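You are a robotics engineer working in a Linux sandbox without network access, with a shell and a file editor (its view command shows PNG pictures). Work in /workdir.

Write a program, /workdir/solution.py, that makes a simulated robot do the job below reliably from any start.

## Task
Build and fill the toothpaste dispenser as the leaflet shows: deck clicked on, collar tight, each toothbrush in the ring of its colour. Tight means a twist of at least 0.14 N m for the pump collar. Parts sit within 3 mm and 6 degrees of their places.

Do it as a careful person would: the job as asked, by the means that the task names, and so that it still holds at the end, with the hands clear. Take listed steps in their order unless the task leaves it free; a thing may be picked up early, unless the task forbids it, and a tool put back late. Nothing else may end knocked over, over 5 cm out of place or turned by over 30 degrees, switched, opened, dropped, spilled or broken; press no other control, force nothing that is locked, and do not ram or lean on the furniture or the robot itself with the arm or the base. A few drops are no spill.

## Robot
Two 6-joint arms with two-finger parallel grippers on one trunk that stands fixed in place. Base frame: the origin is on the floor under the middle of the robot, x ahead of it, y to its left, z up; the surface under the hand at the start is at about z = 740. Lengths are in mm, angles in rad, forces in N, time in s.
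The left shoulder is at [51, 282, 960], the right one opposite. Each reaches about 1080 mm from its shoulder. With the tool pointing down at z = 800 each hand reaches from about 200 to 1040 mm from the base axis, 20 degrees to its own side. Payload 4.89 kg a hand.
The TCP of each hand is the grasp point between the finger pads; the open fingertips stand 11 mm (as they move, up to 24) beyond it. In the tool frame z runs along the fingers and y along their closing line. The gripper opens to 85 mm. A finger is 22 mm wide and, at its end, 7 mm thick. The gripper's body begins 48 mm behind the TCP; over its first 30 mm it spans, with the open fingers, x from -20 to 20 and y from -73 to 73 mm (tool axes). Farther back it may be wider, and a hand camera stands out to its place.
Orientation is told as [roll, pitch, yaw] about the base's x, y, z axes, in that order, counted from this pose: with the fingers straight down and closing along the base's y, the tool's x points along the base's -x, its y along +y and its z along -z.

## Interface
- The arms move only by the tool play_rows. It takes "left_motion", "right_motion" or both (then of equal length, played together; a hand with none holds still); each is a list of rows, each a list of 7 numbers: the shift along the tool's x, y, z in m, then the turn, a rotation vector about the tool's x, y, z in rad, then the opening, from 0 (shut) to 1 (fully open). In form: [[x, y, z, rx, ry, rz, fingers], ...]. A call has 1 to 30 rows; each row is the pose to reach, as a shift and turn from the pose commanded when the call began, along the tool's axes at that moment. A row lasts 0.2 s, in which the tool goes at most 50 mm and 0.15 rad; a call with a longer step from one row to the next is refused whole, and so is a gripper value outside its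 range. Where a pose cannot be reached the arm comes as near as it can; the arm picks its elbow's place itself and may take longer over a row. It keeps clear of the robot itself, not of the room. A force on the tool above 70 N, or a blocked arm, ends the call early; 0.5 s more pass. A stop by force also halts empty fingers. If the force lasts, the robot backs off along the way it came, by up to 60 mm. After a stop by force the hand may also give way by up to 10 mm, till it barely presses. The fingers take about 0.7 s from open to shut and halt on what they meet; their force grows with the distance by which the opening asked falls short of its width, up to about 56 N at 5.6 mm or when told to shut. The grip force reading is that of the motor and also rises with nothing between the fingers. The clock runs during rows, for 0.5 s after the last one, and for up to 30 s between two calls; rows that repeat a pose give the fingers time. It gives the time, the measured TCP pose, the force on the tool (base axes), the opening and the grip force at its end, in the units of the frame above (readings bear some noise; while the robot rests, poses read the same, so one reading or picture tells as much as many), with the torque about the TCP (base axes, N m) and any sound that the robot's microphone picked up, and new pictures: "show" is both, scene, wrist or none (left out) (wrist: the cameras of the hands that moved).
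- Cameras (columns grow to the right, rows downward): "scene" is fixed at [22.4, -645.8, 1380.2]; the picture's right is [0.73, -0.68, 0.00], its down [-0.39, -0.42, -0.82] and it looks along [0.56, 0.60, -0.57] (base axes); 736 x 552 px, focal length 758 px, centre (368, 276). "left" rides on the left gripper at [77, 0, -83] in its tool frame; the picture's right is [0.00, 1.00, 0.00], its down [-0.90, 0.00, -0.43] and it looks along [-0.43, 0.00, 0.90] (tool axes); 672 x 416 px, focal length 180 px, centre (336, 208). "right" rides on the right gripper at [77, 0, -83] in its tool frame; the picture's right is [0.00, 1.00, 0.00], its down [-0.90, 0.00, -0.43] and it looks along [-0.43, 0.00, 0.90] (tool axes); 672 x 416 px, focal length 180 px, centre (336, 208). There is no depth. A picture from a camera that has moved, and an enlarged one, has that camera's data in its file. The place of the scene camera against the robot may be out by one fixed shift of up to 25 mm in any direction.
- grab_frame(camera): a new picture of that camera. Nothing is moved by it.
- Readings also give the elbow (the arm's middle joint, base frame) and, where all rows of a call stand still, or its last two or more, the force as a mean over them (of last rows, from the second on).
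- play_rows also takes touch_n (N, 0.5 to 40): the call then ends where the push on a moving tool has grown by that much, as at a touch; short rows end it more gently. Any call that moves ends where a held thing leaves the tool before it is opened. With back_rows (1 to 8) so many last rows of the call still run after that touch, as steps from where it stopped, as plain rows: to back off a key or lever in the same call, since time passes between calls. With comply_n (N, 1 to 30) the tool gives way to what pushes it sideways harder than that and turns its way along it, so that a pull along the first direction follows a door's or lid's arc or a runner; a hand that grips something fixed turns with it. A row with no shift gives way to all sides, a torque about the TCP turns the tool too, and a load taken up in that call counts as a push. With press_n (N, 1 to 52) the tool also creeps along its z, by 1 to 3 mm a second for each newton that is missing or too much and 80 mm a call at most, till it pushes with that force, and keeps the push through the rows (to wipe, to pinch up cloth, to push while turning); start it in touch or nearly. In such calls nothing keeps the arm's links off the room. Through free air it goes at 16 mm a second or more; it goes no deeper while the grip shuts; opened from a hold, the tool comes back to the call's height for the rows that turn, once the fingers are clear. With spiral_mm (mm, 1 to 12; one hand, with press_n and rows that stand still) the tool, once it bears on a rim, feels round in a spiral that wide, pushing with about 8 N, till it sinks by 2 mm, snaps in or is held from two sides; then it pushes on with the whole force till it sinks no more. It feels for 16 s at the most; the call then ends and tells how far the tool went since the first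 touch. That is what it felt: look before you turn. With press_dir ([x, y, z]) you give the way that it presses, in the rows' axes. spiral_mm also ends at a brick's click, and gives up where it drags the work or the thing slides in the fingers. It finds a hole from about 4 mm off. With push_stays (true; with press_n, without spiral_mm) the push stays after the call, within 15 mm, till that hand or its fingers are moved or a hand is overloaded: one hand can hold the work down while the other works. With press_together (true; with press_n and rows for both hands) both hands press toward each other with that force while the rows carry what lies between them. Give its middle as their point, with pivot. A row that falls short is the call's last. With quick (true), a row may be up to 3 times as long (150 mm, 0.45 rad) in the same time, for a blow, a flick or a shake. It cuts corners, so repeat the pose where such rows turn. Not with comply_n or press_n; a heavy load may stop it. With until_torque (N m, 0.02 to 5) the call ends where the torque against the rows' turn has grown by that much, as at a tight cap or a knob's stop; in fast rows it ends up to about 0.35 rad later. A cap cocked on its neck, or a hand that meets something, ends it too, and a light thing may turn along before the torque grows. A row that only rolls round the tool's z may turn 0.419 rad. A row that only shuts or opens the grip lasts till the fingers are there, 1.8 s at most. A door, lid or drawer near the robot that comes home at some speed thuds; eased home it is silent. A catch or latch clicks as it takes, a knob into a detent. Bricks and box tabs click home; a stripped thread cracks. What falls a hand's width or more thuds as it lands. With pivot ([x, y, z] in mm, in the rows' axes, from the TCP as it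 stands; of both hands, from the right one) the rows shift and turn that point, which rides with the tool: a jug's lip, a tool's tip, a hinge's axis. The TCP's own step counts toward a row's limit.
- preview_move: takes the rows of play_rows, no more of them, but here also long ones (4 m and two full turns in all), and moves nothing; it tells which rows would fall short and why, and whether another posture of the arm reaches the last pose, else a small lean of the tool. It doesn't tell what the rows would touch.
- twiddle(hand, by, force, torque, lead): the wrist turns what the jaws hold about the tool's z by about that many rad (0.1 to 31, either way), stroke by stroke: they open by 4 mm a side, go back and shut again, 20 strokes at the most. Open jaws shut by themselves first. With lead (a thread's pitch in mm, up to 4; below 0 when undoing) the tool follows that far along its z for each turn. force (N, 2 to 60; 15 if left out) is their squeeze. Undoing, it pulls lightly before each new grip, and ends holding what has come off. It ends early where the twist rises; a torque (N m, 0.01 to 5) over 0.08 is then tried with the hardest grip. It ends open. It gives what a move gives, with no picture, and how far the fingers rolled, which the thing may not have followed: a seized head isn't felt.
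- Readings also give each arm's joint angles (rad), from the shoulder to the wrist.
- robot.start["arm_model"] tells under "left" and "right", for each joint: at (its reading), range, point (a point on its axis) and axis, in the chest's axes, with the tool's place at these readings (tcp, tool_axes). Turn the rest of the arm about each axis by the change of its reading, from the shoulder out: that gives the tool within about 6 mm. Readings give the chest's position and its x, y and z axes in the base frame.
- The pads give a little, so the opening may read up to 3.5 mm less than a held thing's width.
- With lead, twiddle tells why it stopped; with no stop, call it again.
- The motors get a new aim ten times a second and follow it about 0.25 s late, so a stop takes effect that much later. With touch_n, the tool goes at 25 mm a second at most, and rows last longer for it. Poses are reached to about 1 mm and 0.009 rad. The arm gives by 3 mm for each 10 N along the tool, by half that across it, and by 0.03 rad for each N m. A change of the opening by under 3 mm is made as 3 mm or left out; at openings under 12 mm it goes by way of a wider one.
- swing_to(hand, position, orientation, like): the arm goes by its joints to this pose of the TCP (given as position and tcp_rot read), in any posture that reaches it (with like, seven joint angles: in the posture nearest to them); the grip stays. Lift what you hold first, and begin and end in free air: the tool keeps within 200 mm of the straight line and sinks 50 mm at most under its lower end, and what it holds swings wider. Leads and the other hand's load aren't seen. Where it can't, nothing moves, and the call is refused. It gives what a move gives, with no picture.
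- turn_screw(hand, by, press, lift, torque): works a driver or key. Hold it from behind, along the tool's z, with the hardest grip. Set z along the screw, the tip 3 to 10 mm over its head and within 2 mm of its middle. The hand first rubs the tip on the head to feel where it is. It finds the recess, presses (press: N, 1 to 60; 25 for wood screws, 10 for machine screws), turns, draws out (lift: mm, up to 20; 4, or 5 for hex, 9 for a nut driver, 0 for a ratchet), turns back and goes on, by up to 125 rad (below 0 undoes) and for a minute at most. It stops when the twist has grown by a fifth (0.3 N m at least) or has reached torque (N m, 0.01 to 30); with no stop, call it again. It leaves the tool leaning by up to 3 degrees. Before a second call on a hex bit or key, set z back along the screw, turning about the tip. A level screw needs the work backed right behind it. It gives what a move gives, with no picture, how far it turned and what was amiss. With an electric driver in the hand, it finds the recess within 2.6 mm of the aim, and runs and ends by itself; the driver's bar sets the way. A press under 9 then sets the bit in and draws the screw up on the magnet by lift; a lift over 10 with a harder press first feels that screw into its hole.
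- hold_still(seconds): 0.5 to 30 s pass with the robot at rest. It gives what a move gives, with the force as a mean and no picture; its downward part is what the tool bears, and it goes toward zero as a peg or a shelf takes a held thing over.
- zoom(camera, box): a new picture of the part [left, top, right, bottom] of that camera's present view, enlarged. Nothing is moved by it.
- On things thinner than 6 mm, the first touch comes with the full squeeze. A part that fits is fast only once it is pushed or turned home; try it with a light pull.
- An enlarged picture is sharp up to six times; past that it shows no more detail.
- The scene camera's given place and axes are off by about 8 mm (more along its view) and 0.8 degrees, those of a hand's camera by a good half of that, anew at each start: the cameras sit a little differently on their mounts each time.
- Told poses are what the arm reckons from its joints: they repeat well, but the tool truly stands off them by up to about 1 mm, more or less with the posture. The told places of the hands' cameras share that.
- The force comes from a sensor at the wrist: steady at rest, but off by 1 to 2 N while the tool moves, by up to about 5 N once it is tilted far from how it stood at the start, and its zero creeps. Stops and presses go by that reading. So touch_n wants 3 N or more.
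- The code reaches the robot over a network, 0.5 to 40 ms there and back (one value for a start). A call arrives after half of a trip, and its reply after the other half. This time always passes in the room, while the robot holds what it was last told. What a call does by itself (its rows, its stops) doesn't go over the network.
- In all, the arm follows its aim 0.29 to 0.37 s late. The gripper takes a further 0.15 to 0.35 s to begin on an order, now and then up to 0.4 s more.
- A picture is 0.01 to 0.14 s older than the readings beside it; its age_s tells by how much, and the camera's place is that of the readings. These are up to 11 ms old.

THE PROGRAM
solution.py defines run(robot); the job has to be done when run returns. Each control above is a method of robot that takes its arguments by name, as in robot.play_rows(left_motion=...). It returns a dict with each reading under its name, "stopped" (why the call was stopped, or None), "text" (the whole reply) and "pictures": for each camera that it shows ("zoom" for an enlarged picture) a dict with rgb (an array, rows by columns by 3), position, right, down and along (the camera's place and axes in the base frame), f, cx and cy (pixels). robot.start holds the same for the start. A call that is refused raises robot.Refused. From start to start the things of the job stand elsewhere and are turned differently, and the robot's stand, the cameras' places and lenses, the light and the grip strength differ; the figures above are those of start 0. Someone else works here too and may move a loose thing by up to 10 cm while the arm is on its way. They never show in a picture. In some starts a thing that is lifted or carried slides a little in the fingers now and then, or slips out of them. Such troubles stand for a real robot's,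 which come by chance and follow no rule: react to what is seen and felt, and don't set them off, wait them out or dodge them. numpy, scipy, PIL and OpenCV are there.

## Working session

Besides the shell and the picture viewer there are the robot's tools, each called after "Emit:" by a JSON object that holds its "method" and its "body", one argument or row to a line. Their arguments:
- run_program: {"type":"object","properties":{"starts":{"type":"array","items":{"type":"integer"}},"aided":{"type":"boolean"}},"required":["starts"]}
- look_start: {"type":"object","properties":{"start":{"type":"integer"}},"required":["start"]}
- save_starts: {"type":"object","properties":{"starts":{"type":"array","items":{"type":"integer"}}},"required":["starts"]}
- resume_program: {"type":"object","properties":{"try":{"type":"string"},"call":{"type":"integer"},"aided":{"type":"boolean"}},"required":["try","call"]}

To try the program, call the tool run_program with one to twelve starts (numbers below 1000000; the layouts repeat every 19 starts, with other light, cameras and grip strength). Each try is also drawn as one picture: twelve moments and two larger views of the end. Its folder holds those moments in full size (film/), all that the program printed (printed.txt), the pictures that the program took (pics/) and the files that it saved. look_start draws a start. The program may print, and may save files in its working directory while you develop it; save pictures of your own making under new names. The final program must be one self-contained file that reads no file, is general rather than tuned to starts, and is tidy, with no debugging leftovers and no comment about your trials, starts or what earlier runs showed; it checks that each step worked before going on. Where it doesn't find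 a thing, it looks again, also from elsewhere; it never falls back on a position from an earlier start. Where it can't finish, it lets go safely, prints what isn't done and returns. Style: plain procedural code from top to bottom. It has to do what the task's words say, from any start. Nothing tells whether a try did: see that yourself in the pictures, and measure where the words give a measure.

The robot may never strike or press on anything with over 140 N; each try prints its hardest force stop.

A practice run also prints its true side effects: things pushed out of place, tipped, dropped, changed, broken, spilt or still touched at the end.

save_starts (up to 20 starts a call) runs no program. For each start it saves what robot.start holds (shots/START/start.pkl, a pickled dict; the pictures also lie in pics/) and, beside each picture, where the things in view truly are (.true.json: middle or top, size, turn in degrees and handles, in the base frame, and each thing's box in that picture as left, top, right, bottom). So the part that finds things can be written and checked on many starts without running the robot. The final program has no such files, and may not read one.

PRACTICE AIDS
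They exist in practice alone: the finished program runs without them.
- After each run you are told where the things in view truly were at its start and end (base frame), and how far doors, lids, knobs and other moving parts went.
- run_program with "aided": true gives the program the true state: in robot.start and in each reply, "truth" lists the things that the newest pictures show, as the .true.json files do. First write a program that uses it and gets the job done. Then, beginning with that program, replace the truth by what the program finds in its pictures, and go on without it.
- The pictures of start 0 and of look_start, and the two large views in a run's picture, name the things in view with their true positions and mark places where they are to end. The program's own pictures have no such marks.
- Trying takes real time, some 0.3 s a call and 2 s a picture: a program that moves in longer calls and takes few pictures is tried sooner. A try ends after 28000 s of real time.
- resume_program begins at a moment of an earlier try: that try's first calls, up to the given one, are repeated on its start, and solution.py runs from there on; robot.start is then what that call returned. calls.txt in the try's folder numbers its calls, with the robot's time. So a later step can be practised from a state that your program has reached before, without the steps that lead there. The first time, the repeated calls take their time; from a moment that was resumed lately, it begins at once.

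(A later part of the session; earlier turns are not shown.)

View /workdir/tmp/o.png

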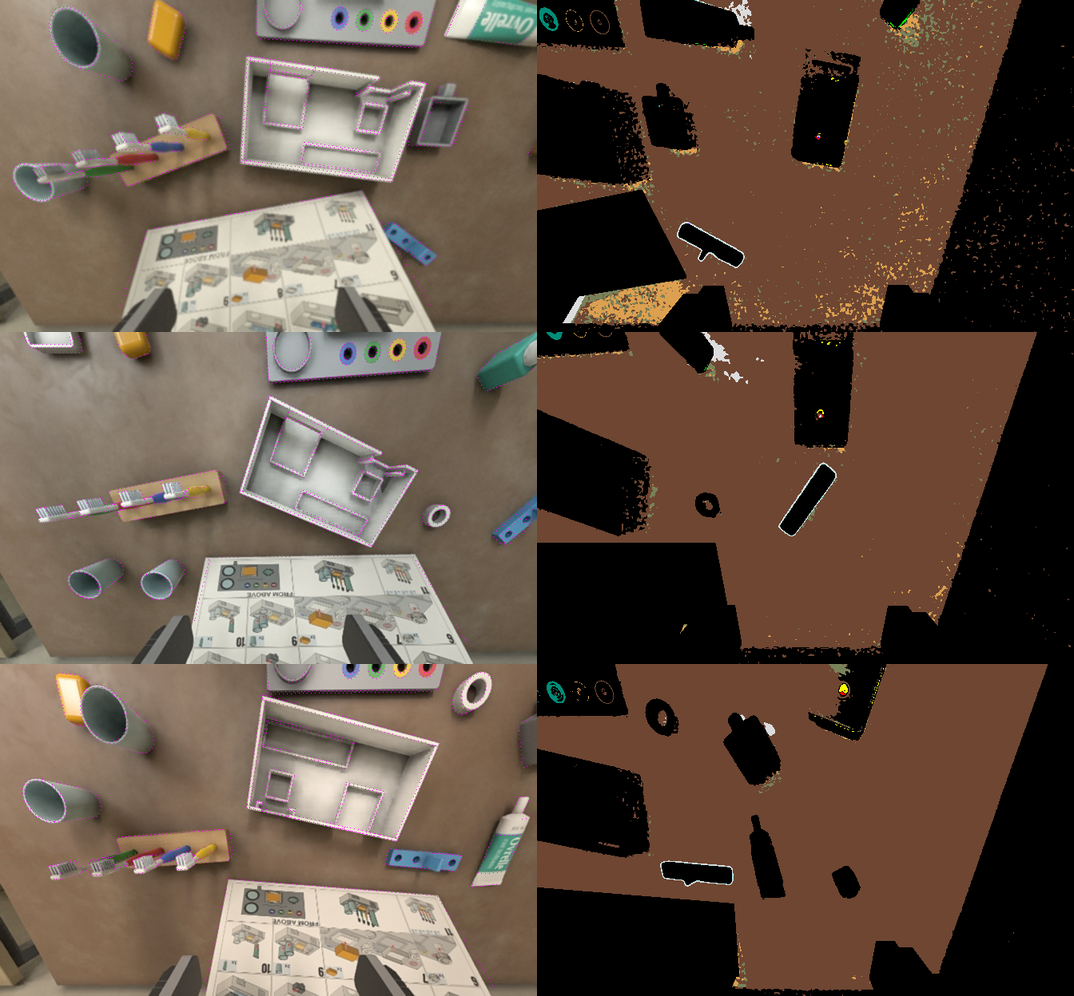

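```bash
cd /workdir; ls; wc -l src/*.py dev/*.py; cat src/00_head.py src/10_shapes.py
```

```text
dev
pics
runs
shots
solution.py
src
start0
tmp
   74 src/00_head.py
   74 src/10_shapes.py
   72 src/20_parts.py
  148 src/30_edges.py
   83 src/40_camera.py
  153 src/45_detect.py
  138 src/50_arm.py
  203 src/60_plan.py
   97 src/70_look.py
  132 src/80_handle.py
    8 dev/all.py
   40 dev/cal0.py
   47 dev/dbg.py
   54 dev/lib0.py
    9 dev/lib1.py
   22 dev/main1.py
   15 dev/main2.py
   10 dev/main3.py
   69 dev/pm.py
   15 dev/rect.py
 1463 total
"""Builds and fills the toothpaste dispenser with two arms and their wrist cameras.

Lengths are in mm. A pose is a 4 x 4 matrix in the base frame. A part's own frame has its
origin in the middle of its foot, z up and y toward the back, as it sits in the dispenser.
"""
import functools
import itertools

import cv2
import numpy as np
from scipy.optimize import least_squares
from scipy.spatial.transform import Rotation

TABLE = 740.0
HANDS = ("left", "right")
SIDE = {"left": 1, "right": -1}
OTHER = {"left": "right", "right": "left"}
UP = np.array([0.0, 0.0, 1.0])


# ---------------------------------------------------------------- poses

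def shift(x=0.0, y=0.0, z=0.0):
    pose = np.eye(4)
    pose[:3, 3] = x, y, z
    return pose


def turn(axis, degrees):
    i, j = {"x": (1, 2), "y": (2, 0), "z": (0, 1)}[axis]
    c, s = np.cos(np.radians(degrees)), np.sin(np.radians(degrees))
    pose = np.eye(4)
    pose[i, i], pose[i, j], pose[j, i], pose[j, j] = c, -s, s, c
    return pose


def inverse(pose):
    back = np.eye(4)
    back[:3, :3] = pose[:3, :3].T
    back[:3, 3] = -pose[:3, 3] @ pose[:3, :3]
    return back


def apply(pose, points):
    return np.asarray(points, float) @ pose[:3, :3].T + pose[:3, 3]


def nudged(pose, step, pivot):
    """The pose shifted by step[:3] and turned by the rotation vector step[3:] about pivot."""
    motion = np.eye(4)
    motion[:3, :3] = Rotation.from_rotvec(step[3:6]).as_matrix()
    motion[:3, 3] = pivot + step[:3] - motion[:3, :3] @ pivot
    return motion @ pose


def rotation_vector(pose):
    return Rotation.from_matrix(pose[:3, :3]).as_rotvec()


def heading(pose):
    return np.degrees(np.arctan2(pose[1, 0], pose[0, 0]))


def angle_between(a, b):
    return np.degrees(np.arctan2(np.linalg.norm(np.cross(a, b)), np.dot(a, b)))


def unit(vectors):
    return vectors / np.maximum(np.linalg.norm(vectors, axis=-1, keepdims=True), 1e-12)


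DOWN = turn("y", 180)


# ---------------------------------------------------------------- shapes

def capped(rings):
    """Closes a stack of outlines at both ends."""
    rings = np.array(rings, float)
    ends = [np.broadcast_to(ring.mean(0), ring.shape) for ring in (rings[0], rings[-1])]
    return np.array([ends[0], *rings, ends[1]])


def box(x0, x1, y0, y1, z0, z1):
    return capped([[(x1, y1, z), (x0, y1, z), (x0, y0, z), (x1, y0, z)] for z in (z0, z1)])


def prism(half_x, half_y, radius, profile, x=0.0, y=0.0):
    """A rectangle with round corners, swept along a profile of (inset, height) pairs."""
    angles = np.radians(np.arange(4)[:, None] * 90 + np.linspace(0, 90, 4)).ravel()
    sign_x, sign_y = np.repeat([1, -1, -1, 1], 4), np.repeat([1, 1, -1, -1], 4)
    rings = []
    for inset, z in profile:
        r = max(radius - inset, 0.05)
        rings.append(np.c_[x + sign_x * (half_x - inset - r) + r * np.cos(angles),
                           y + sign_y * (half_y - inset - r) + r * np.sin(angles),
                           np.full(len(angles), z)])
    return capped(rings)


def lathe(profile, x=0.0, y=0.0, corners=32):
    """A round body from (radius, height) pairs, or an oval one from (x, y radius, height)."""
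    angles = np.arange(corners) * 2 * np.pi / corners
    return capped([np.c_[x + level[0] * np.cos(angles), y + level[-2] * np.sin(angles),
                         np.full(corners, level[-1])] for level in profile])


def filleted(z0, z1, radius):
    """The profile of a slab with rounded edges."""
    arc = [(radius * (1 - np.sin(a)), radius * (1 - np.cos(a))) for a in np.radians([0, 30, 60, 90])]
    return [(inset, z0 + rise) for inset, rise in arc] + [(inset, z1 - rise) for inset, rise in arc[::-1]]


def mesh(solids):
    """Edges and triangles of a list of (colour, solid) pairs."""
    edges, faces, normals, colours = [], [], [], []
    for colour, rings in solids:
        ahead = np.roll(rings, -1, axis=1)
        normal = unit(np.cross(ahead[1:] - rings[:-1], rings[1:] - ahead[:-1]))
        for edge in ((rings[1:-1], ahead[1:-1], normal[:-1], normal[1:]),
                     (rings[1:-2], rings[2:-1], np.roll(normal, 1, axis=1)[1:-1], normal[1:-1])):
            edges.append(np.stack(edge, axis=2).reshape(-1, 4, 3))
        for face in ((rings[:-1], ahead[:-1], ahead[1:]), (rings[:-1], ahead[1:], rings[1:])):
            faces.append(np.stack(face, axis=2).reshape(-1, 3, 3))
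            normals.append(normal.reshape(-1, 3))
            colours += [colour] * len(normals[-1])
    edges, faces = np.concatenate(edges), np.concatenate(faces)
    areas = np.linalg.norm(np.cross(faces[:, 1] - faces[:, 0], faces[:, 2] - faces[:, 0]), axis=1) / 2
    bend = (np.cross(edges[:, 2], edges[:, 3]) * unit(edges[:, 1] - edges[:, 0])).sum(1)
    level = np.abs(edges[:, 1, 2] - edges[:, 0, 2]) < 1e-9
    real = areas > 1e-6
    low, high = faces.min((0, 1)), faces.max((0, 1))
    return {"edges": edges, "sharp": np.where(level, -bend, bend) > 0.85,
            "faces": faces[real], "normals": np.concatenate(normals)[real], "areas": areas[real],
            "colours": np.array(colours)[real], "middle": (low + high) / 2,
            "corners": np.array(list(itertools.product(*zip(low, high))))}


def part(*solids):
    """A mesh, with its outermost corners and with dots spread over its surface."""
    model = mesh(solids)
    random = np.random.default_rng(0)
    chosen = random.choice(len(model["areas"]), 900, p=model["areas"] / model["areas"].sum())
    weights = random.dirichlet((1, 1, 1), len(chosen))
    vertices = model["faces"].reshape(-1, 3)
    return {**model, "dots": (model["faces"][chosen] * weights[:, :, None]).sum(1), "dot_colours": model["colours"][chosen],
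            "extremes": np.unique(vertices[(vertices @ random.normal(size=(3, 80))).argmax(0)], axis=0)}
```

```bash
cd /workdir; cat src/20_parts.py src/30_edges.py
```

```text
# ---------------------------------------------------------------- the things on the table

BRUSHES = ("red brush", "yellow brush", "green brush", "blue brush")
BEAKERS = ("first beaker", "second beaker")
ROUND = ("collar", *BEAKERS)
RING_X = {name: -96.0 + 34 * k for k, name in enumerate(BRUSHES)}
RING_Y = 40.0
DECK_TOP = 12.0


def rim(z0, z1, thickness):
    return [(0, z0), (0, z1), (thickness, z1), (thickness, z0)]


def case_model():
    walls = [box(-118, 118, -63, 63, 0, 4), box(-118, 118, 59, 63, 0, 62),
             box(-118, -114, -62.9, 62.9, 0, 61.9), box(114, 118, -62.9, 62.9, 0, 61.9),
             box(-118, -97.2, -63, -59, 0, 62), box(-97.2, -54.8, -63, -59, 0, 12),
             box(-54.8, 31.2, -63, -59, 0, 62), box(31.2, 88.8, -63, -59, 35, 62), box(88.8, 118, -63, -59, 0, 62)]
    sockets = [prism(19.5, 19.5, 2, rim(1, 22, 3), -76, -22), prism(67.5, 17.5, 2, rim(1, 12, 3), -45, 40)]
    runners = [box(28.4, 31.2, -60, 4.2, 1, 16), box(88.8, 91.6, -60, 4.2, 1, 16), box(31.2, 88.8, 1.4, 4.2, 1, 16)]
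    slot = [box(-105.7, -102.7, -60, -51, 1, 54), box(-49.3, -46.3, -60, -51, 1, 54),
            box(-105.7, -97, -53.1, -50.1, 1, 54), box(-55, -46.3, -53.1, -50.1, 1, 54)]
    return part(*[("plain", solid) for solid in walls + sockets + runners + slot])


def deck_model():
    rings = [(name.split()[0], lathe([(11.5, 12), (11.5, 12.4), (6.2, 12.4), (6.2, 12)], x, RING_Y, 24))
             for name, x in RING_X.items()]
    plate = [prism(118, 63, 4, [(0, 6), (0, 12)]), box(-113, 113, -58, 58, 0, 6),
             prism(45, 3, 1.5, filleted(8, 32, 1.5), -3, 13), prism(34.5, 28.5, 2, rim(11, 18, 2.8), 2, -28),
             *[lathe([(25.7, 11), (25.7, 19), (23.2, 19), (23.2, 11)], 84, y) for y in (-31, 31)]]
    return part(*[("plain", solid) for solid in plate], *rings, ("any", lathe([(12.5, 11), (12.5, 12.01)], -76, -22)))


def brush_model(colour):
    handle = [(5.5, 0), (5.5, 75), (6.3, 88), (6.5, 99), (5.7, 116), (3.1, 135)]
    return part((colour, lathe(handle, corners=20)), ("plain", lathe([(3, 130), (3, 158)], corners=20)),
                ("plain", prism(6, 2.5, 2.4, filleted(156, 186, 2.4))), ("any", box(-4.8, 4.8, -11.5, 0, 159, 183)))


MODELS = {
    "case": case_model(),
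    "deck": deck_model(),
    "pump": part(("teal", prism(16, 16, 4, filleted(0, 58, 4))),
                 ("plain", lathe([(12, 57), (12, 81), (11, 82), (7.8, 82), (6.4, 80.6), (6.4, 60)]))),
    "brush rest": part(("azure", prism(64, 14, 3, [(0, 0), (0, 15)])), ("azure", prism(3, 11, 1.5, filleted(5, 54, 1.5))),
                       *[("any", lathe([(6.5, 14), (6.5, 15.01)], x, 0, 24)) for x in (-51, -17, 17, 51)]),
    "paddle": part(("plain", prism(26, 2.2, 0.8, [(0.8, 0), (0, 0.8), (0, 56.2), (0.8, 57)]))),
    "drawer": part(("plain", prism(28, 32, 3.5, [(0, 0), (0, 30), (2.8, 30), (2.8, 3)])),
                   ("plain", prism(7, 10.3, 3, filleted(5, 25, 3), 0, -39.7))),
    "collar": part(("plain", lathe([(12.4, 0), (19, 0), (19, 17), (12.6, 17), (12.4, 0)])[1:-1])),
    "soap holder": part(("plain", prism(31, 25, 5.5, [(0, 0), (0, 16), (2.9, 16), (2.9, 3)]))),
    "soap": part(("yellow", prism(26, 19, 8, filleted(0, 24, 8)))),
    "tube": part(("plain", lathe([(5, 0), (6, 1), (6, 24)])),
                 ("plain", lathe([(6, 23), (16.3, 29.6), (18, 15.5, 55)])[:-1]),
                 ("label", lathe([(18, 15.5, 55), (20.4, 13.3, 88), (23.3, 6.5, 126)])),
                 ("plain", lathe([(23.3, 6.5, 126), (25.1, 0.8, 149), (25.1, 0.8, 155)])[1:])),
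    "paddle block": part(("wood", prism(40, 70, 4, [(0, 0), (0, 30)]))),
    "brush block": part(("wood", prism(90, 25, 4, [(0, 0), (0, 40)]))),
    "leaflet": part(("paper", capped([box(-210, 210, 0.466 * z, 0.466 * z + 2, z, z)[1] for z in range(0, 267, 19)])),
                    ("any", box(-210, 210, 3, 190, 0, 2))),
    **{name: part(("pale", lathe([(21.7, 0), (27, 78), (25, 78), (19.8, 3)]))) for name in BEAKERS},
    **{name: brush_model(name.split()[0]) for name in BRUSHES},
}


# the blocks in which some parts stand at first, and their possible poses there
HOMES = {"paddle": ("paddle block", [turn("z", yaw) @ shift(0, -45, 4) for yaw in (0, 180)]),
         **{name: ("brush block", [turn("z", yaw) @ shift(45 * k - 67.5, 0, 4) for k in range(4) for yaw in (0, 180)])
            for name in BRUSHES}}

# ---------------------------------------------------------------- fitting outlines to pictures

STANDING = (5, 5, 0.7, 0.004, 0.004, 0.1)
LOOSE = (5, 5, 5, 0.08, 0.08, 0.1)
GRIPPED = (3, 0.6, 3, 0.02, 0.1, 0.04)


def project(view, points):
    seen = (points - view["eye"]) @ view["axes"]
    return view["f"] * seen[..., :2] / np.maximum(seen[..., 2:], 1.0) + view["centre"]


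def onto_plane(view, pixels, z):
    rays = np.c_[(pixels - view["centre"]) / view["f"], np.ones(len(pixels))] @ view["axes"].T
    return view["eye"] + rays * ((z - view["eye"][2]) / rays[:, 2:])


def in_picture(view, pixels, border=0):
    height, width = view["rgb"].shape[:2]
    return ((pixels >= border) & (pixels <= (width - 1 - border, height - 1 - border))).all(-1)


def sample(image, pixels):
    """Image values at a two-dimensional array of pixel positions."""
    return cv2.remap(image, pixels.astype(np.float32), None, cv2.INTER_LINEAR,
                     borderMode=cv2.BORDER_REPLICATE)


def hidden(eye, points, bodies):
    """Which points are covered, seen from the eye, by one of the (model, pose) bodies."""
    covered = np.zeros(len(points), bool)
    for model, pose in bodies:
        origin = apply(inverse(pose), eye)
        rays = (points - eye) @ pose[:3, :3]
        slabs = (model["corners"][[0, -1], None] - origin) / np.where(np.abs(rays) < 1e-9, 1e-9, rays)
        near = np.flatnonzero((slabs.min(0).max(1) <= np.minimum(slabs.max(0).min(1), 1)) & ~covered)
        if not len(near):
            continue
        a, b, c = (model["faces"] - origin).transpose(1, 0, 2)
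        facing = (a * model["normals"]).sum(1) < 0
        a, b, c, normals, rays = a[facing], b[facing], c[facing], model["normals"][facing], rays[near]
        through = (rays @ np.cross(a, b).T <= 0) & (rays @ np.cross(b, c).T <= 0) & (rays @ np.cross(c, a).T <= 0)
        covered[near] = (through & (rays @ normals.T < (a * normals).sum(1) - 0.05)).any(1)
    return covered


def contour(model, pose, view, bodies, spacing=5.0):
    """Evenly spaced visible spots on a model's outline: edge numbers and shares along them."""
    edges = model["edges"]
    toward = apply(inverse(pose), view["eye"]) - edges[:, 0]
    front = (edges[:, 2:] * toward[:, None]).sum(2) > 0
    drawn = np.flatnonzero((front[:, 0] != front[:, 1]) | (model["sharp"] & front.all(1)))
    ends = project(view, apply(pose, edges[drawn, :2]))
    lengths = np.clip(np.linalg.norm(ends[:, 1] - ends[:, 0], axis=1), 1e-6, 1500)
    total = np.cumsum(lengths)
    spots = np.arange(spacing / 2, total[-1], max(spacing, total[-1] / 1200))
    which = np.searchsorted(total, spots)
    numbers, shares = drawn[which], 1 - (total[which] - spots) / lengths[which]
    points = apply(pose, edge_points(model, numbers, shares) + 0.2 * edges[numbers, 2:].sum(1))
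    keep = in_picture(view, project(view, points), 4)
    keep[keep] = ~hidden(view["eye"], points[keep], [(model, pose), *bodies, *view["bodies"]])
    return numbers[keep], shares[keep]


def edge_points(model, numbers, shares):
    edges = model["edges"][numbers]
    return edges[:, 0] + shares[:, None] * (edges[:, 1] - edges[:, 0])


def edge_profiles(model, pose, view, numbers, shares, reach):
    """Strength of the picture's edges across the outline, to reach pixels on either side."""
    points = apply(pose, edge_points(model, numbers, shares))
    along = unit(model["edges"][numbers, 1] - model["edges"][numbers, 0]) @ pose[:3, :3].T
    pixels = project(view, points)
    tangent = unit(project(view, points + 0.1 * along) - pixels)
    across = tangent[:, ::-1] * (1, -1)
    grid = pixels[:, None] + np.arange(-reach - 1, reach + 2)[:, None] * across[:, None]
    colours = sum(sample(view["rgb"], grid + side * tangent[:, None]) for side in (-1.5, 0, 1.5)) / 3
    strength = np.linalg.norm(colours[:, 2:] - colours[:, :-2], axis=2)
    return points, pixels, across, strength


def nearest_edges(strength, spread):
    """For each profile the offset of the likeliest edge, and how clear that edge is (0 to 1)."""
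    before, middle, after = strength[:, :-2], strength[:, 1:-1], strength[:, 2:]
    offsets = np.arange(middle.shape[1]) - middle.shape[1] // 2
    peaks = np.where((middle >= before) & (middle > after), np.maximum(middle - 4, 0), 0)
    best = np.arange(len(peaks)), (peaks ** 0.7 * np.exp(-0.5 * (offsets / spread) ** 2)).argmax(1)
    fraction = 0.5 * (after[best] - before[best]) / np.maximum(2 * middle[best] - before[best] - after[best], 1e-6)
    return offsets[best[1]] + np.clip(fraction, -0.5, 0.5), peaks[best] / (peaks[best] + 15)


def pixel_rates(view, points, across):
    """How many pixels each point moves across its edge for each mm along x, y and z."""
    seen = (points - view["eye"]) @ view["axes"]
    depthwise = -(seen[:, :2] * across).sum(1) / seen[:, 2]
    return view["f"] / seen[:, 2:] * np.c_[across, depthwise] @ view["axes"].T



def edge_matches(model, pose, view, bodies, spread):
    """Outline points, the ways across their edges, the picture's edges along those ways, and weights."""
    numbers, shares = contour(model, pose, view, bodies)
    if len(numbers) < 8:
        return np.zeros((0, 3)), np.zeros((0, 3)), np.zeros(0), np.zeros(0)
    scale = view["f"] / max((apply(pose, model["middle"]) - view["eye"]) @ view["axes"][:, 2], 60)
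    spread = np.clip(spread * scale, 1.2, 40)
    points, _, across, strength = edge_profiles(model, pose, view, numbers, shares, int(2.5 * spread) + 2)
    offsets, clarity = nearest_edges(strength, spread)
    rates = pixel_rates(view, points, across)
    weights = clarity / (1 + (offsets / (0.7 * spread)) ** 2) ** 2
    return points, unit(rates), offsets / np.linalg.norm(rates, axis=1), weights


def refine(model, pose, views, bodies, slack, frame, change, spreads):
    """Draws a model onto the nearest edges. Gives the share of its outline found, its change and its pose."""
    local, origin, stiffness = inverse(frame) @ pose, np.zeros(3), np.diag(0.25 / np.square(slack))
    for spread in spreads:
        pose = frame @ nudged(local, change, origin)
        matches = [edge_matches(model, pose, view, bodies, spread) for view in views]
        points, ways, gaps, weights = map(np.concatenate, zip(*matches))
        if len(points) < 15:
            return 0.0, change, pose
        ways = ways @ frame[:3, :3]
        rates = np.c_[ways, np.cross(apply(inverse(frame), points) - change[:3], ways)]
        change = change + np.linalg.solve(rates.T * weights @ rates + stiffness,
                                          rates.T @ (weights * gaps) - stiffness @ change)
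    return weights.sum() / (len(weights) + 10), change, frame @ nudged(local, change, origin)


def fit(model, pose, views, bodies, slack, frame=None, tries=16):
    """The pose near the given one in which a model best fits the views, and the share of its outline found.

    slack tells how far it may plausibly have shifted along and turned about the axes of frame.
    """
    frame = shift(*apply(pose, model["middle"])) if frame is None else frame
    spreads = [spread for spread in (2.5, 1.5, 0.8, 0.4, 0.25) if spread <= max(slack)]
    random = np.random.default_rng(0)
    best = refine(model, pose, views, bodies, slack, frame, np.zeros(6), spreads[-3:])
    for k in range(tries):
        draw = random.normal(size=6) * slack
        start = draw * 2 * k / tries if k < tries / 2 else best[1] + 0.3 * draw
        trial = refine(model, pose, views, bodies, slack, frame, start, spreads)
        if trial[0] > best[0] + 0.01:
            best = trial
    found, _, pose = refine(model, pose, views, bodies, slack, frame, best[1], (0.4, 0.25, 0.25))
    return pose, found
```

```bash
cd /workdir; cat src/40_camera.py src/45_detect.py
```

```text
# ---------------------------------------------------------------- the wrist cameras

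RING_HUES = ((0, 16), (46, 14), (128, 28), (224, 22))


def camera_pose(picture):
    pose = shift(*picture["position"])
    pose[:3, :3] = Rotation.from_matrix(np.c_[picture["right"], picture["down"], picture["along"]]).as_matrix()
    return pose


def mounted(view, mount):
    """The view with its told place corrected by the camera's error on its mount."""
    camera = view["told"] @ mount
    return {**view, "eye": camera[:3, 3], "axes": camera[:3, :3]}


def view_of(picture, mount, bodies):
    return mounted({"rgb": cv2.GaussianBlur(picture["rgb"].astype(np.float32), (0, 0), 0.7),
                    "told": camera_pose(picture), "f": picture["f"], "bodies": bodies,
                    "centre": np.array([picture["cx"], picture["cy"]]) - 0.5}, mount)


def ring_centres(view):
    """The middles of the four coloured rings of the deck as it lies on the table, or None."""
    hue, saturation, _ = cv2.split(cv2.cvtColor(view["rgb"] / 255, cv2.COLOR_RGB2HSV))
    discs = []
    for wanted, band in RING_HUES:
        mask = (np.abs((hue - wanted + 180) % 360 - 180) < band) & (saturation > 0.38)
        discs.append([])
        for outline in cv2.findContours(mask.astype(np.uint8), cv2.RETR_LIST, cv2.CHAIN_APPROX_NONE)[0]:
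            if len(outline) > 20:
                flat = onto_plane(view, outline[:, 0], TABLE + DECK_TOP)[:, :2].astype(np.float32)
                centre, radius = cv2.minEnclosingCircle(flat)
                if 9 < radius < 14 and cv2.contourArea(flat) > 2.4 * radius ** 2:
                    discs[-1].append((*centre, TABLE + DECK_TOP))
    for row in itertools.product(*discs):
        steps = np.diff(row, axis=0)
        if np.abs(steps - steps.mean(0)).max() < 2.5 and abs(np.linalg.norm(steps.mean(0)) - 34) < 5:
            return np.array(row)
    return None


def deck_pose(rings):
    along = rings[-1] - rings[0]
    return (shift(*rings.mean(0)) @ turn("z", np.degrees(np.arctan2(along[1], along[0])))
            @ shift(-np.mean(list(RING_X.values())), -RING_Y, -DECK_TOP))


def solve_mount(views):
    """How a camera sits on its mount, from several views of the deck. Gives that and the deck's pose, or None."""
    found = [(view, rings) for view in views if (rings := ring_centres(view)) is not None]
    if len(found) < 3:
        return None
    origin, rough = np.zeros(3), deck_pose(found[-1][1])
    spots = [(x, RING_Y, DECK_TOP) for x in RING_X.values()]

    def unpack(values):
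        return nudged(np.eye(4), values, origin), rough @ shift(*values[6:8]) @ turn("z", values[8])

    def misses(values):
        mount, deck = unpack(values)
        seen = [onto_plane(mounted(view, mount), project(view, rings), TABLE + DECK_TOP) for view, rings in found]
        return np.r_[(seen - apply(deck, spots)).ravel(), values[:3] / 40, values[3:6] * 30]

    mount, deck = unpack(least_squares(misses, np.zeros(9), x_scale="jac").x)
    stiffness = np.diag(0.25 / np.square([9, 9, 9, 0.1, 0.1, 0.1, 9, 9, 1, 0.003, 0.003, 0.1]))
    for spread in (1.2, 0.8, 0.6, 0.4, 0.4):
        rates, gaps, weights = [], [], []
        for view in views:
            view = mounted(view, mount)
            points, ways, gap, weight = edge_matches(MODELS["deck"], deck, view, [], spread)
            rates.append(np.c_[-ways @ view["axes"], -np.cross(points - view["eye"], ways) @ view["axes"],
                               ways, np.cross(points - deck[:3, 3], ways)])
            gaps.append(gap)
            weights.append(weight)
        agreement = min(weight.sum() / max(len(weight), 1) for weight in weights)
        rates, gaps, weights = map(np.concatenate, (rates, gaps, weights))
        step = np.linalg.solve(rates.T * weights @ rates + stiffness, rates.T @ (weights * gaps))
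        mount, deck = mount @ nudged(np.eye(4), step, origin), nudged(deck, step[6:], deck[:3, 3])
    return (mount, deck) if agreement > 0.2 else None


# ---------------------------------------------------------------- finding things by colour and shape

# log(red / green) and log(blue / green), with the deck's grey as neutral
TINTS = {"plain": [(0, 0), (0.06, -0.07)], "pale": [(-0.14, -0.01), (-0.06, -0.06)],
         "room": [(0.09, -0.19), (0.14, -0.3)],
         "table": [(0.15, -0.13), (0.21, -0.23)], "wood": [(0.26, -0.36), (0.3, -0.44)],
         "yellow": [(0.27, -0.62), (0.3, -1.2)], "red": [(0.5, -0.22), (1, -0.1)],
         "green": [(-0.03, -0.5), (-0.5, -0.7)], "blue": [(0.06, 0.24), (-0.25, 0.55)],
         "teal": [(-0.28, -0.14), (-0.7, -0.15)], "azure": [(-0.28, 0.17), (-0.55, 0.29)]}
COLOURS = [*TINTS, "covered"]
COVERED = len(TINTS)
MIXTURES = {"plain": {"plain": 1, "room": 0.6, "pale": 0.4},
            "pale": {"pale": 1, "plain": 0.4, "teal": 0.4}, "label": {"teal": 1, "pale": 0.7, "plain": 0.4},
            "paper": {**dict.fromkeys(TINTS, 0.5), "plain": 1, "table": 0.1}}
COMPASS = lathe([(1, 0)], corners=12)[1, :, :2].astype(np.float32)


@functools.cache
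def likeness(colour):
    return np.array([MIXTURES.get(colour, {colour: 1}).get(seen, 0) for seen in COLOURS], np.float32)


def colour_labels(view, grey):
    levels = np.log(view["rgb"] / grey.astype(np.float32) + 6)
    red, blue = levels[..., 0] - levels[..., 1], levels[..., 2] - levels[..., 1]
    distances = [np.minimum(*[(red - u) ** 2 + (blue - v) ** 2 for u, v in pair]) for pair in TINTS.values()]
    labels = np.argmin(distances, axis=0).astype(np.uint8)
    for model, pose in view["bodies"]:
        labels[silhouette(view, model, pose)] = COVERED
    return labels


def silhouette(view, model, pose):
    mask = np.zeros(view["rgb"].shape[:2], np.uint8)
    for face in np.clip(project(view, apply(pose, model["faces"])), -9999, 9999).round().astype(np.int32):
        cv2.fillConvexPoly(mask, face, 1)
    return cv2.dilate(mask, np.ones((5, 5))) > 0


def labels_at(labels, pixels):
    """The labels at pixel positions; outside the picture all counts as covered."""
    height, width = labels.shape
    columns, rows = (np.clip(pixels[..., k] + 1.5, 0, limit + 1).astype(np.int32) for k, limit in enumerate((width, height)))
    return np.pad(labels, 1, constant_values=COVERED)[rows, columns]


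def table_limits(views):
    """The nearest and the farthest corner of the table top, as far as the views show it."""
    xs, ys = np.arange(150, 1400, 5.0), np.arange(-1100, 1100, 5.0)
    grid = np.stack(np.meshgrid(xs, ys, [TABLE]), axis=-1)[:, :, 0]
    labels = np.array([labels_at(view["labels"], project(view, grid)) for view in views])
    bare = (labels == COLOURS.index("table")).sum(0) > 0.4 * (labels != COVERED).sum(0)
    return np.transpose([values[bare.sum(k) > 0.3 * bare.sum(k).max()][[0, -1]] for k, values in enumerate((xs, ys))])


def inside(limits, points):
    """How far points lie within the edges of the table."""
    return np.minimum(points[..., :2] - limits[0], limits[1] - points[..., :2]).min(-1)


def unexplained(view, known, table):
    """The view's labels without what the known things and the room around the table account for."""
    labels = view["labels"].copy()
    for model, pose in known:
        own = np.max([likeness(colour) for colour in set(model["colours"])], axis=0) > 0
        labels[silhouette(view, model, pose) & own[labels]] = COVERED
    rows, columns = np.nonzero(labels <= COLOURS.index("room"))
    beyond = inside(table, onto_plane(view, np.c_[columns, rows], TABLE)) < 3
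    labels[rows[beyond], columns[beyond]] = COVERED
    return labels


def colour_scores(model, poses, views, labels):
    """For each pose, how well the views show the model's colours there and other colours around it."""
    chosen = np.flatnonzero(model["dot_colours"] != "any")[:90]
    wanted = np.array([likeness(colour) for colour in model["dot_colours"][chosen]])
    foreign = np.r_[1 - wanted.max(0)[:-1], 0.7]
    dots = np.r_[model["dots"][chosen], model["extremes"]] @ poses[:, :3, :3].transpose(0, 2, 1) + poses[:, None, :3, 3]
    hits, around, seen = np.zeros((3, len(poses)))
    for view, label in zip(views, labels):
        pixels = project(view, dots).astype(np.float32)
        shown, pixels = labels_at(label, pixels[:, :len(chosen)]), pixels[:, len(chosen):]
        weight = (shown != COVERED).mean(1)
        scale = view["f"] / np.maximum((dots[:, 0] - view["eye"]) @ view["axes"][:, 2], 50)
        halo = np.take_along_axis(pixels, (pixels @ COMPASS.T).argmax(1)[:, :, None], axis=1) + 7 * scale[:, None, None] * COMPASS
        halo = np.concatenate([halo, (halo + np.roll(halo, 1, axis=1)) / 2], axis=1)
        hits += wanted[np.arange(len(chosen)), shown].mean(1)
        around += weight * foreign[labels_at(label, halo)].mean(1)
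        seen += weight
    return hits / (seen + 0.25) * (0.3 + 0.7 * around / (seen + 1e-6))


def turned(poses, middle, angles, steps):
    """Poses turned about the vertical through a middle point and moved over the table."""
    motions = np.tile(np.eye(4), (len(poses), 1, 1))
    motions[:, :3, :3] = Rotation.from_rotvec(np.outer(angles, UP)).as_matrix()
    pivots = poses[:, :3, :3] @ middle + poses[:, :3, 3]
    motions[:, :3, 3] = pivots + steps * (1, 1, 0) - (motions[:, :3, :3] @ pivots[:, :, None])[:, :, 0]
    return motions @ poses


def coloured_spots(colour, height, views, labels, random):
    """Places at a height where the views show a colour, with small patches not crowded out by large ones."""
    spots = [np.zeros((0, 3))]
    for view, label in zip(views, labels):
        _, patches, stats, _ = cv2.connectedComponentsWithStats(cv2.erode((label == colour).astype(np.uint8), None))
        pixels = np.argwhere(patches > 0)
        share = stats[patches[patches > 0], 4] ** -0.5
        spots.append(onto_plane(view, pixels[random.random(len(pixels)) < share, ::-1], height))
    spots = np.concatenate(spots)
    shown = np.array([labels_at(label, project(view, spots)) for view, label in zip(views, labels)])
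    return random.permutation(spots[(shown == COLOURS.index("table")).sum(0) <= 0.5 * (shown != COVERED).sum(0)])


def likely_poses(model, attitude, views, labels):
    """A few distinct poses, in one attitude and height, at which the colours suit a model."""
    random, middle, colours = np.random.default_rng(0), model["middle"], list(model["dot_colours"])
    main = likeness(max(sorted(set(colours) - {"any"}), key=colours.count)).argmax()
    spots = coloured_spots(main, apply(attitude, middle)[2], views, labels, random)
    if not len(spots):
        return []
    poses = turned(np.tile(attitude, (2000, 1, 1)), middle, random.uniform(0, 2 * np.pi, 2000),
                   np.resize(spots, (2000, 3)) - apply(attitude, middle))
    size = np.ptp(model["corners"], axis=0).max()
    for reach in (1, 0.6, 0.3, 0.15, 0):
        scores, best = colour_scores(model, poses, views, labels), []
        while len(best) < 16 and scores.max() > 0.12:
            best.append((scores.max(), poses[scores.argmax()]))
            apart = np.linalg.norm((poses - best[-1][1])[:, :3] @ np.c_[model["corners"], np.ones(8)].T, axis=1).max(1)
            scores[apart < 0.2 * size + 8] = 0
        if not best or reach == 0:
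            return [pose for score, pose in best[:6] if score > 0.75 * best[0][0]]
        noise = random.normal(size=(len(best) * 30, 3)) * reach
        noise[::30] = 0
        poses = turned(np.repeat([pose for _, pose in best], 30, axis=0), middle, 0.3 * noise[:, 2], (4 + size / 15) * noise)


def detect(model, guesses, attitudes, views, known, table):
    """The best supported pose of a thing, near a guess or anywhere in one of the attitudes, and its support (0 to 1)."""
    labels = [unexplained(view, known, table) for view in views]

    def best_of(poses, tries):
        fits = [fit(model, pose, views, known, STANDING, tries=tries) for pose in poses]
        return max(((pose, found * colour_scores(model, pose[None], views, labels)[0]) for pose, found in fits),
                   key=lambda result: result[1])

    rough = [pose for attitude in attitudes for pose in likely_poses(model, attitude, views, labels)]
    if rough:
        pose, _ = best_of([best_of(rough, 2)[0]], 10)
        guesses = [*guesses, *turned(np.tile(pose, (8, 1, 1)), model["middle"] * UP, np.arange(8) * np.pi / 4, np.zeros(3))]
    return best_of([best_of(guesses, 2)[0]], 6) if guesses else (None, 0.0)
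```

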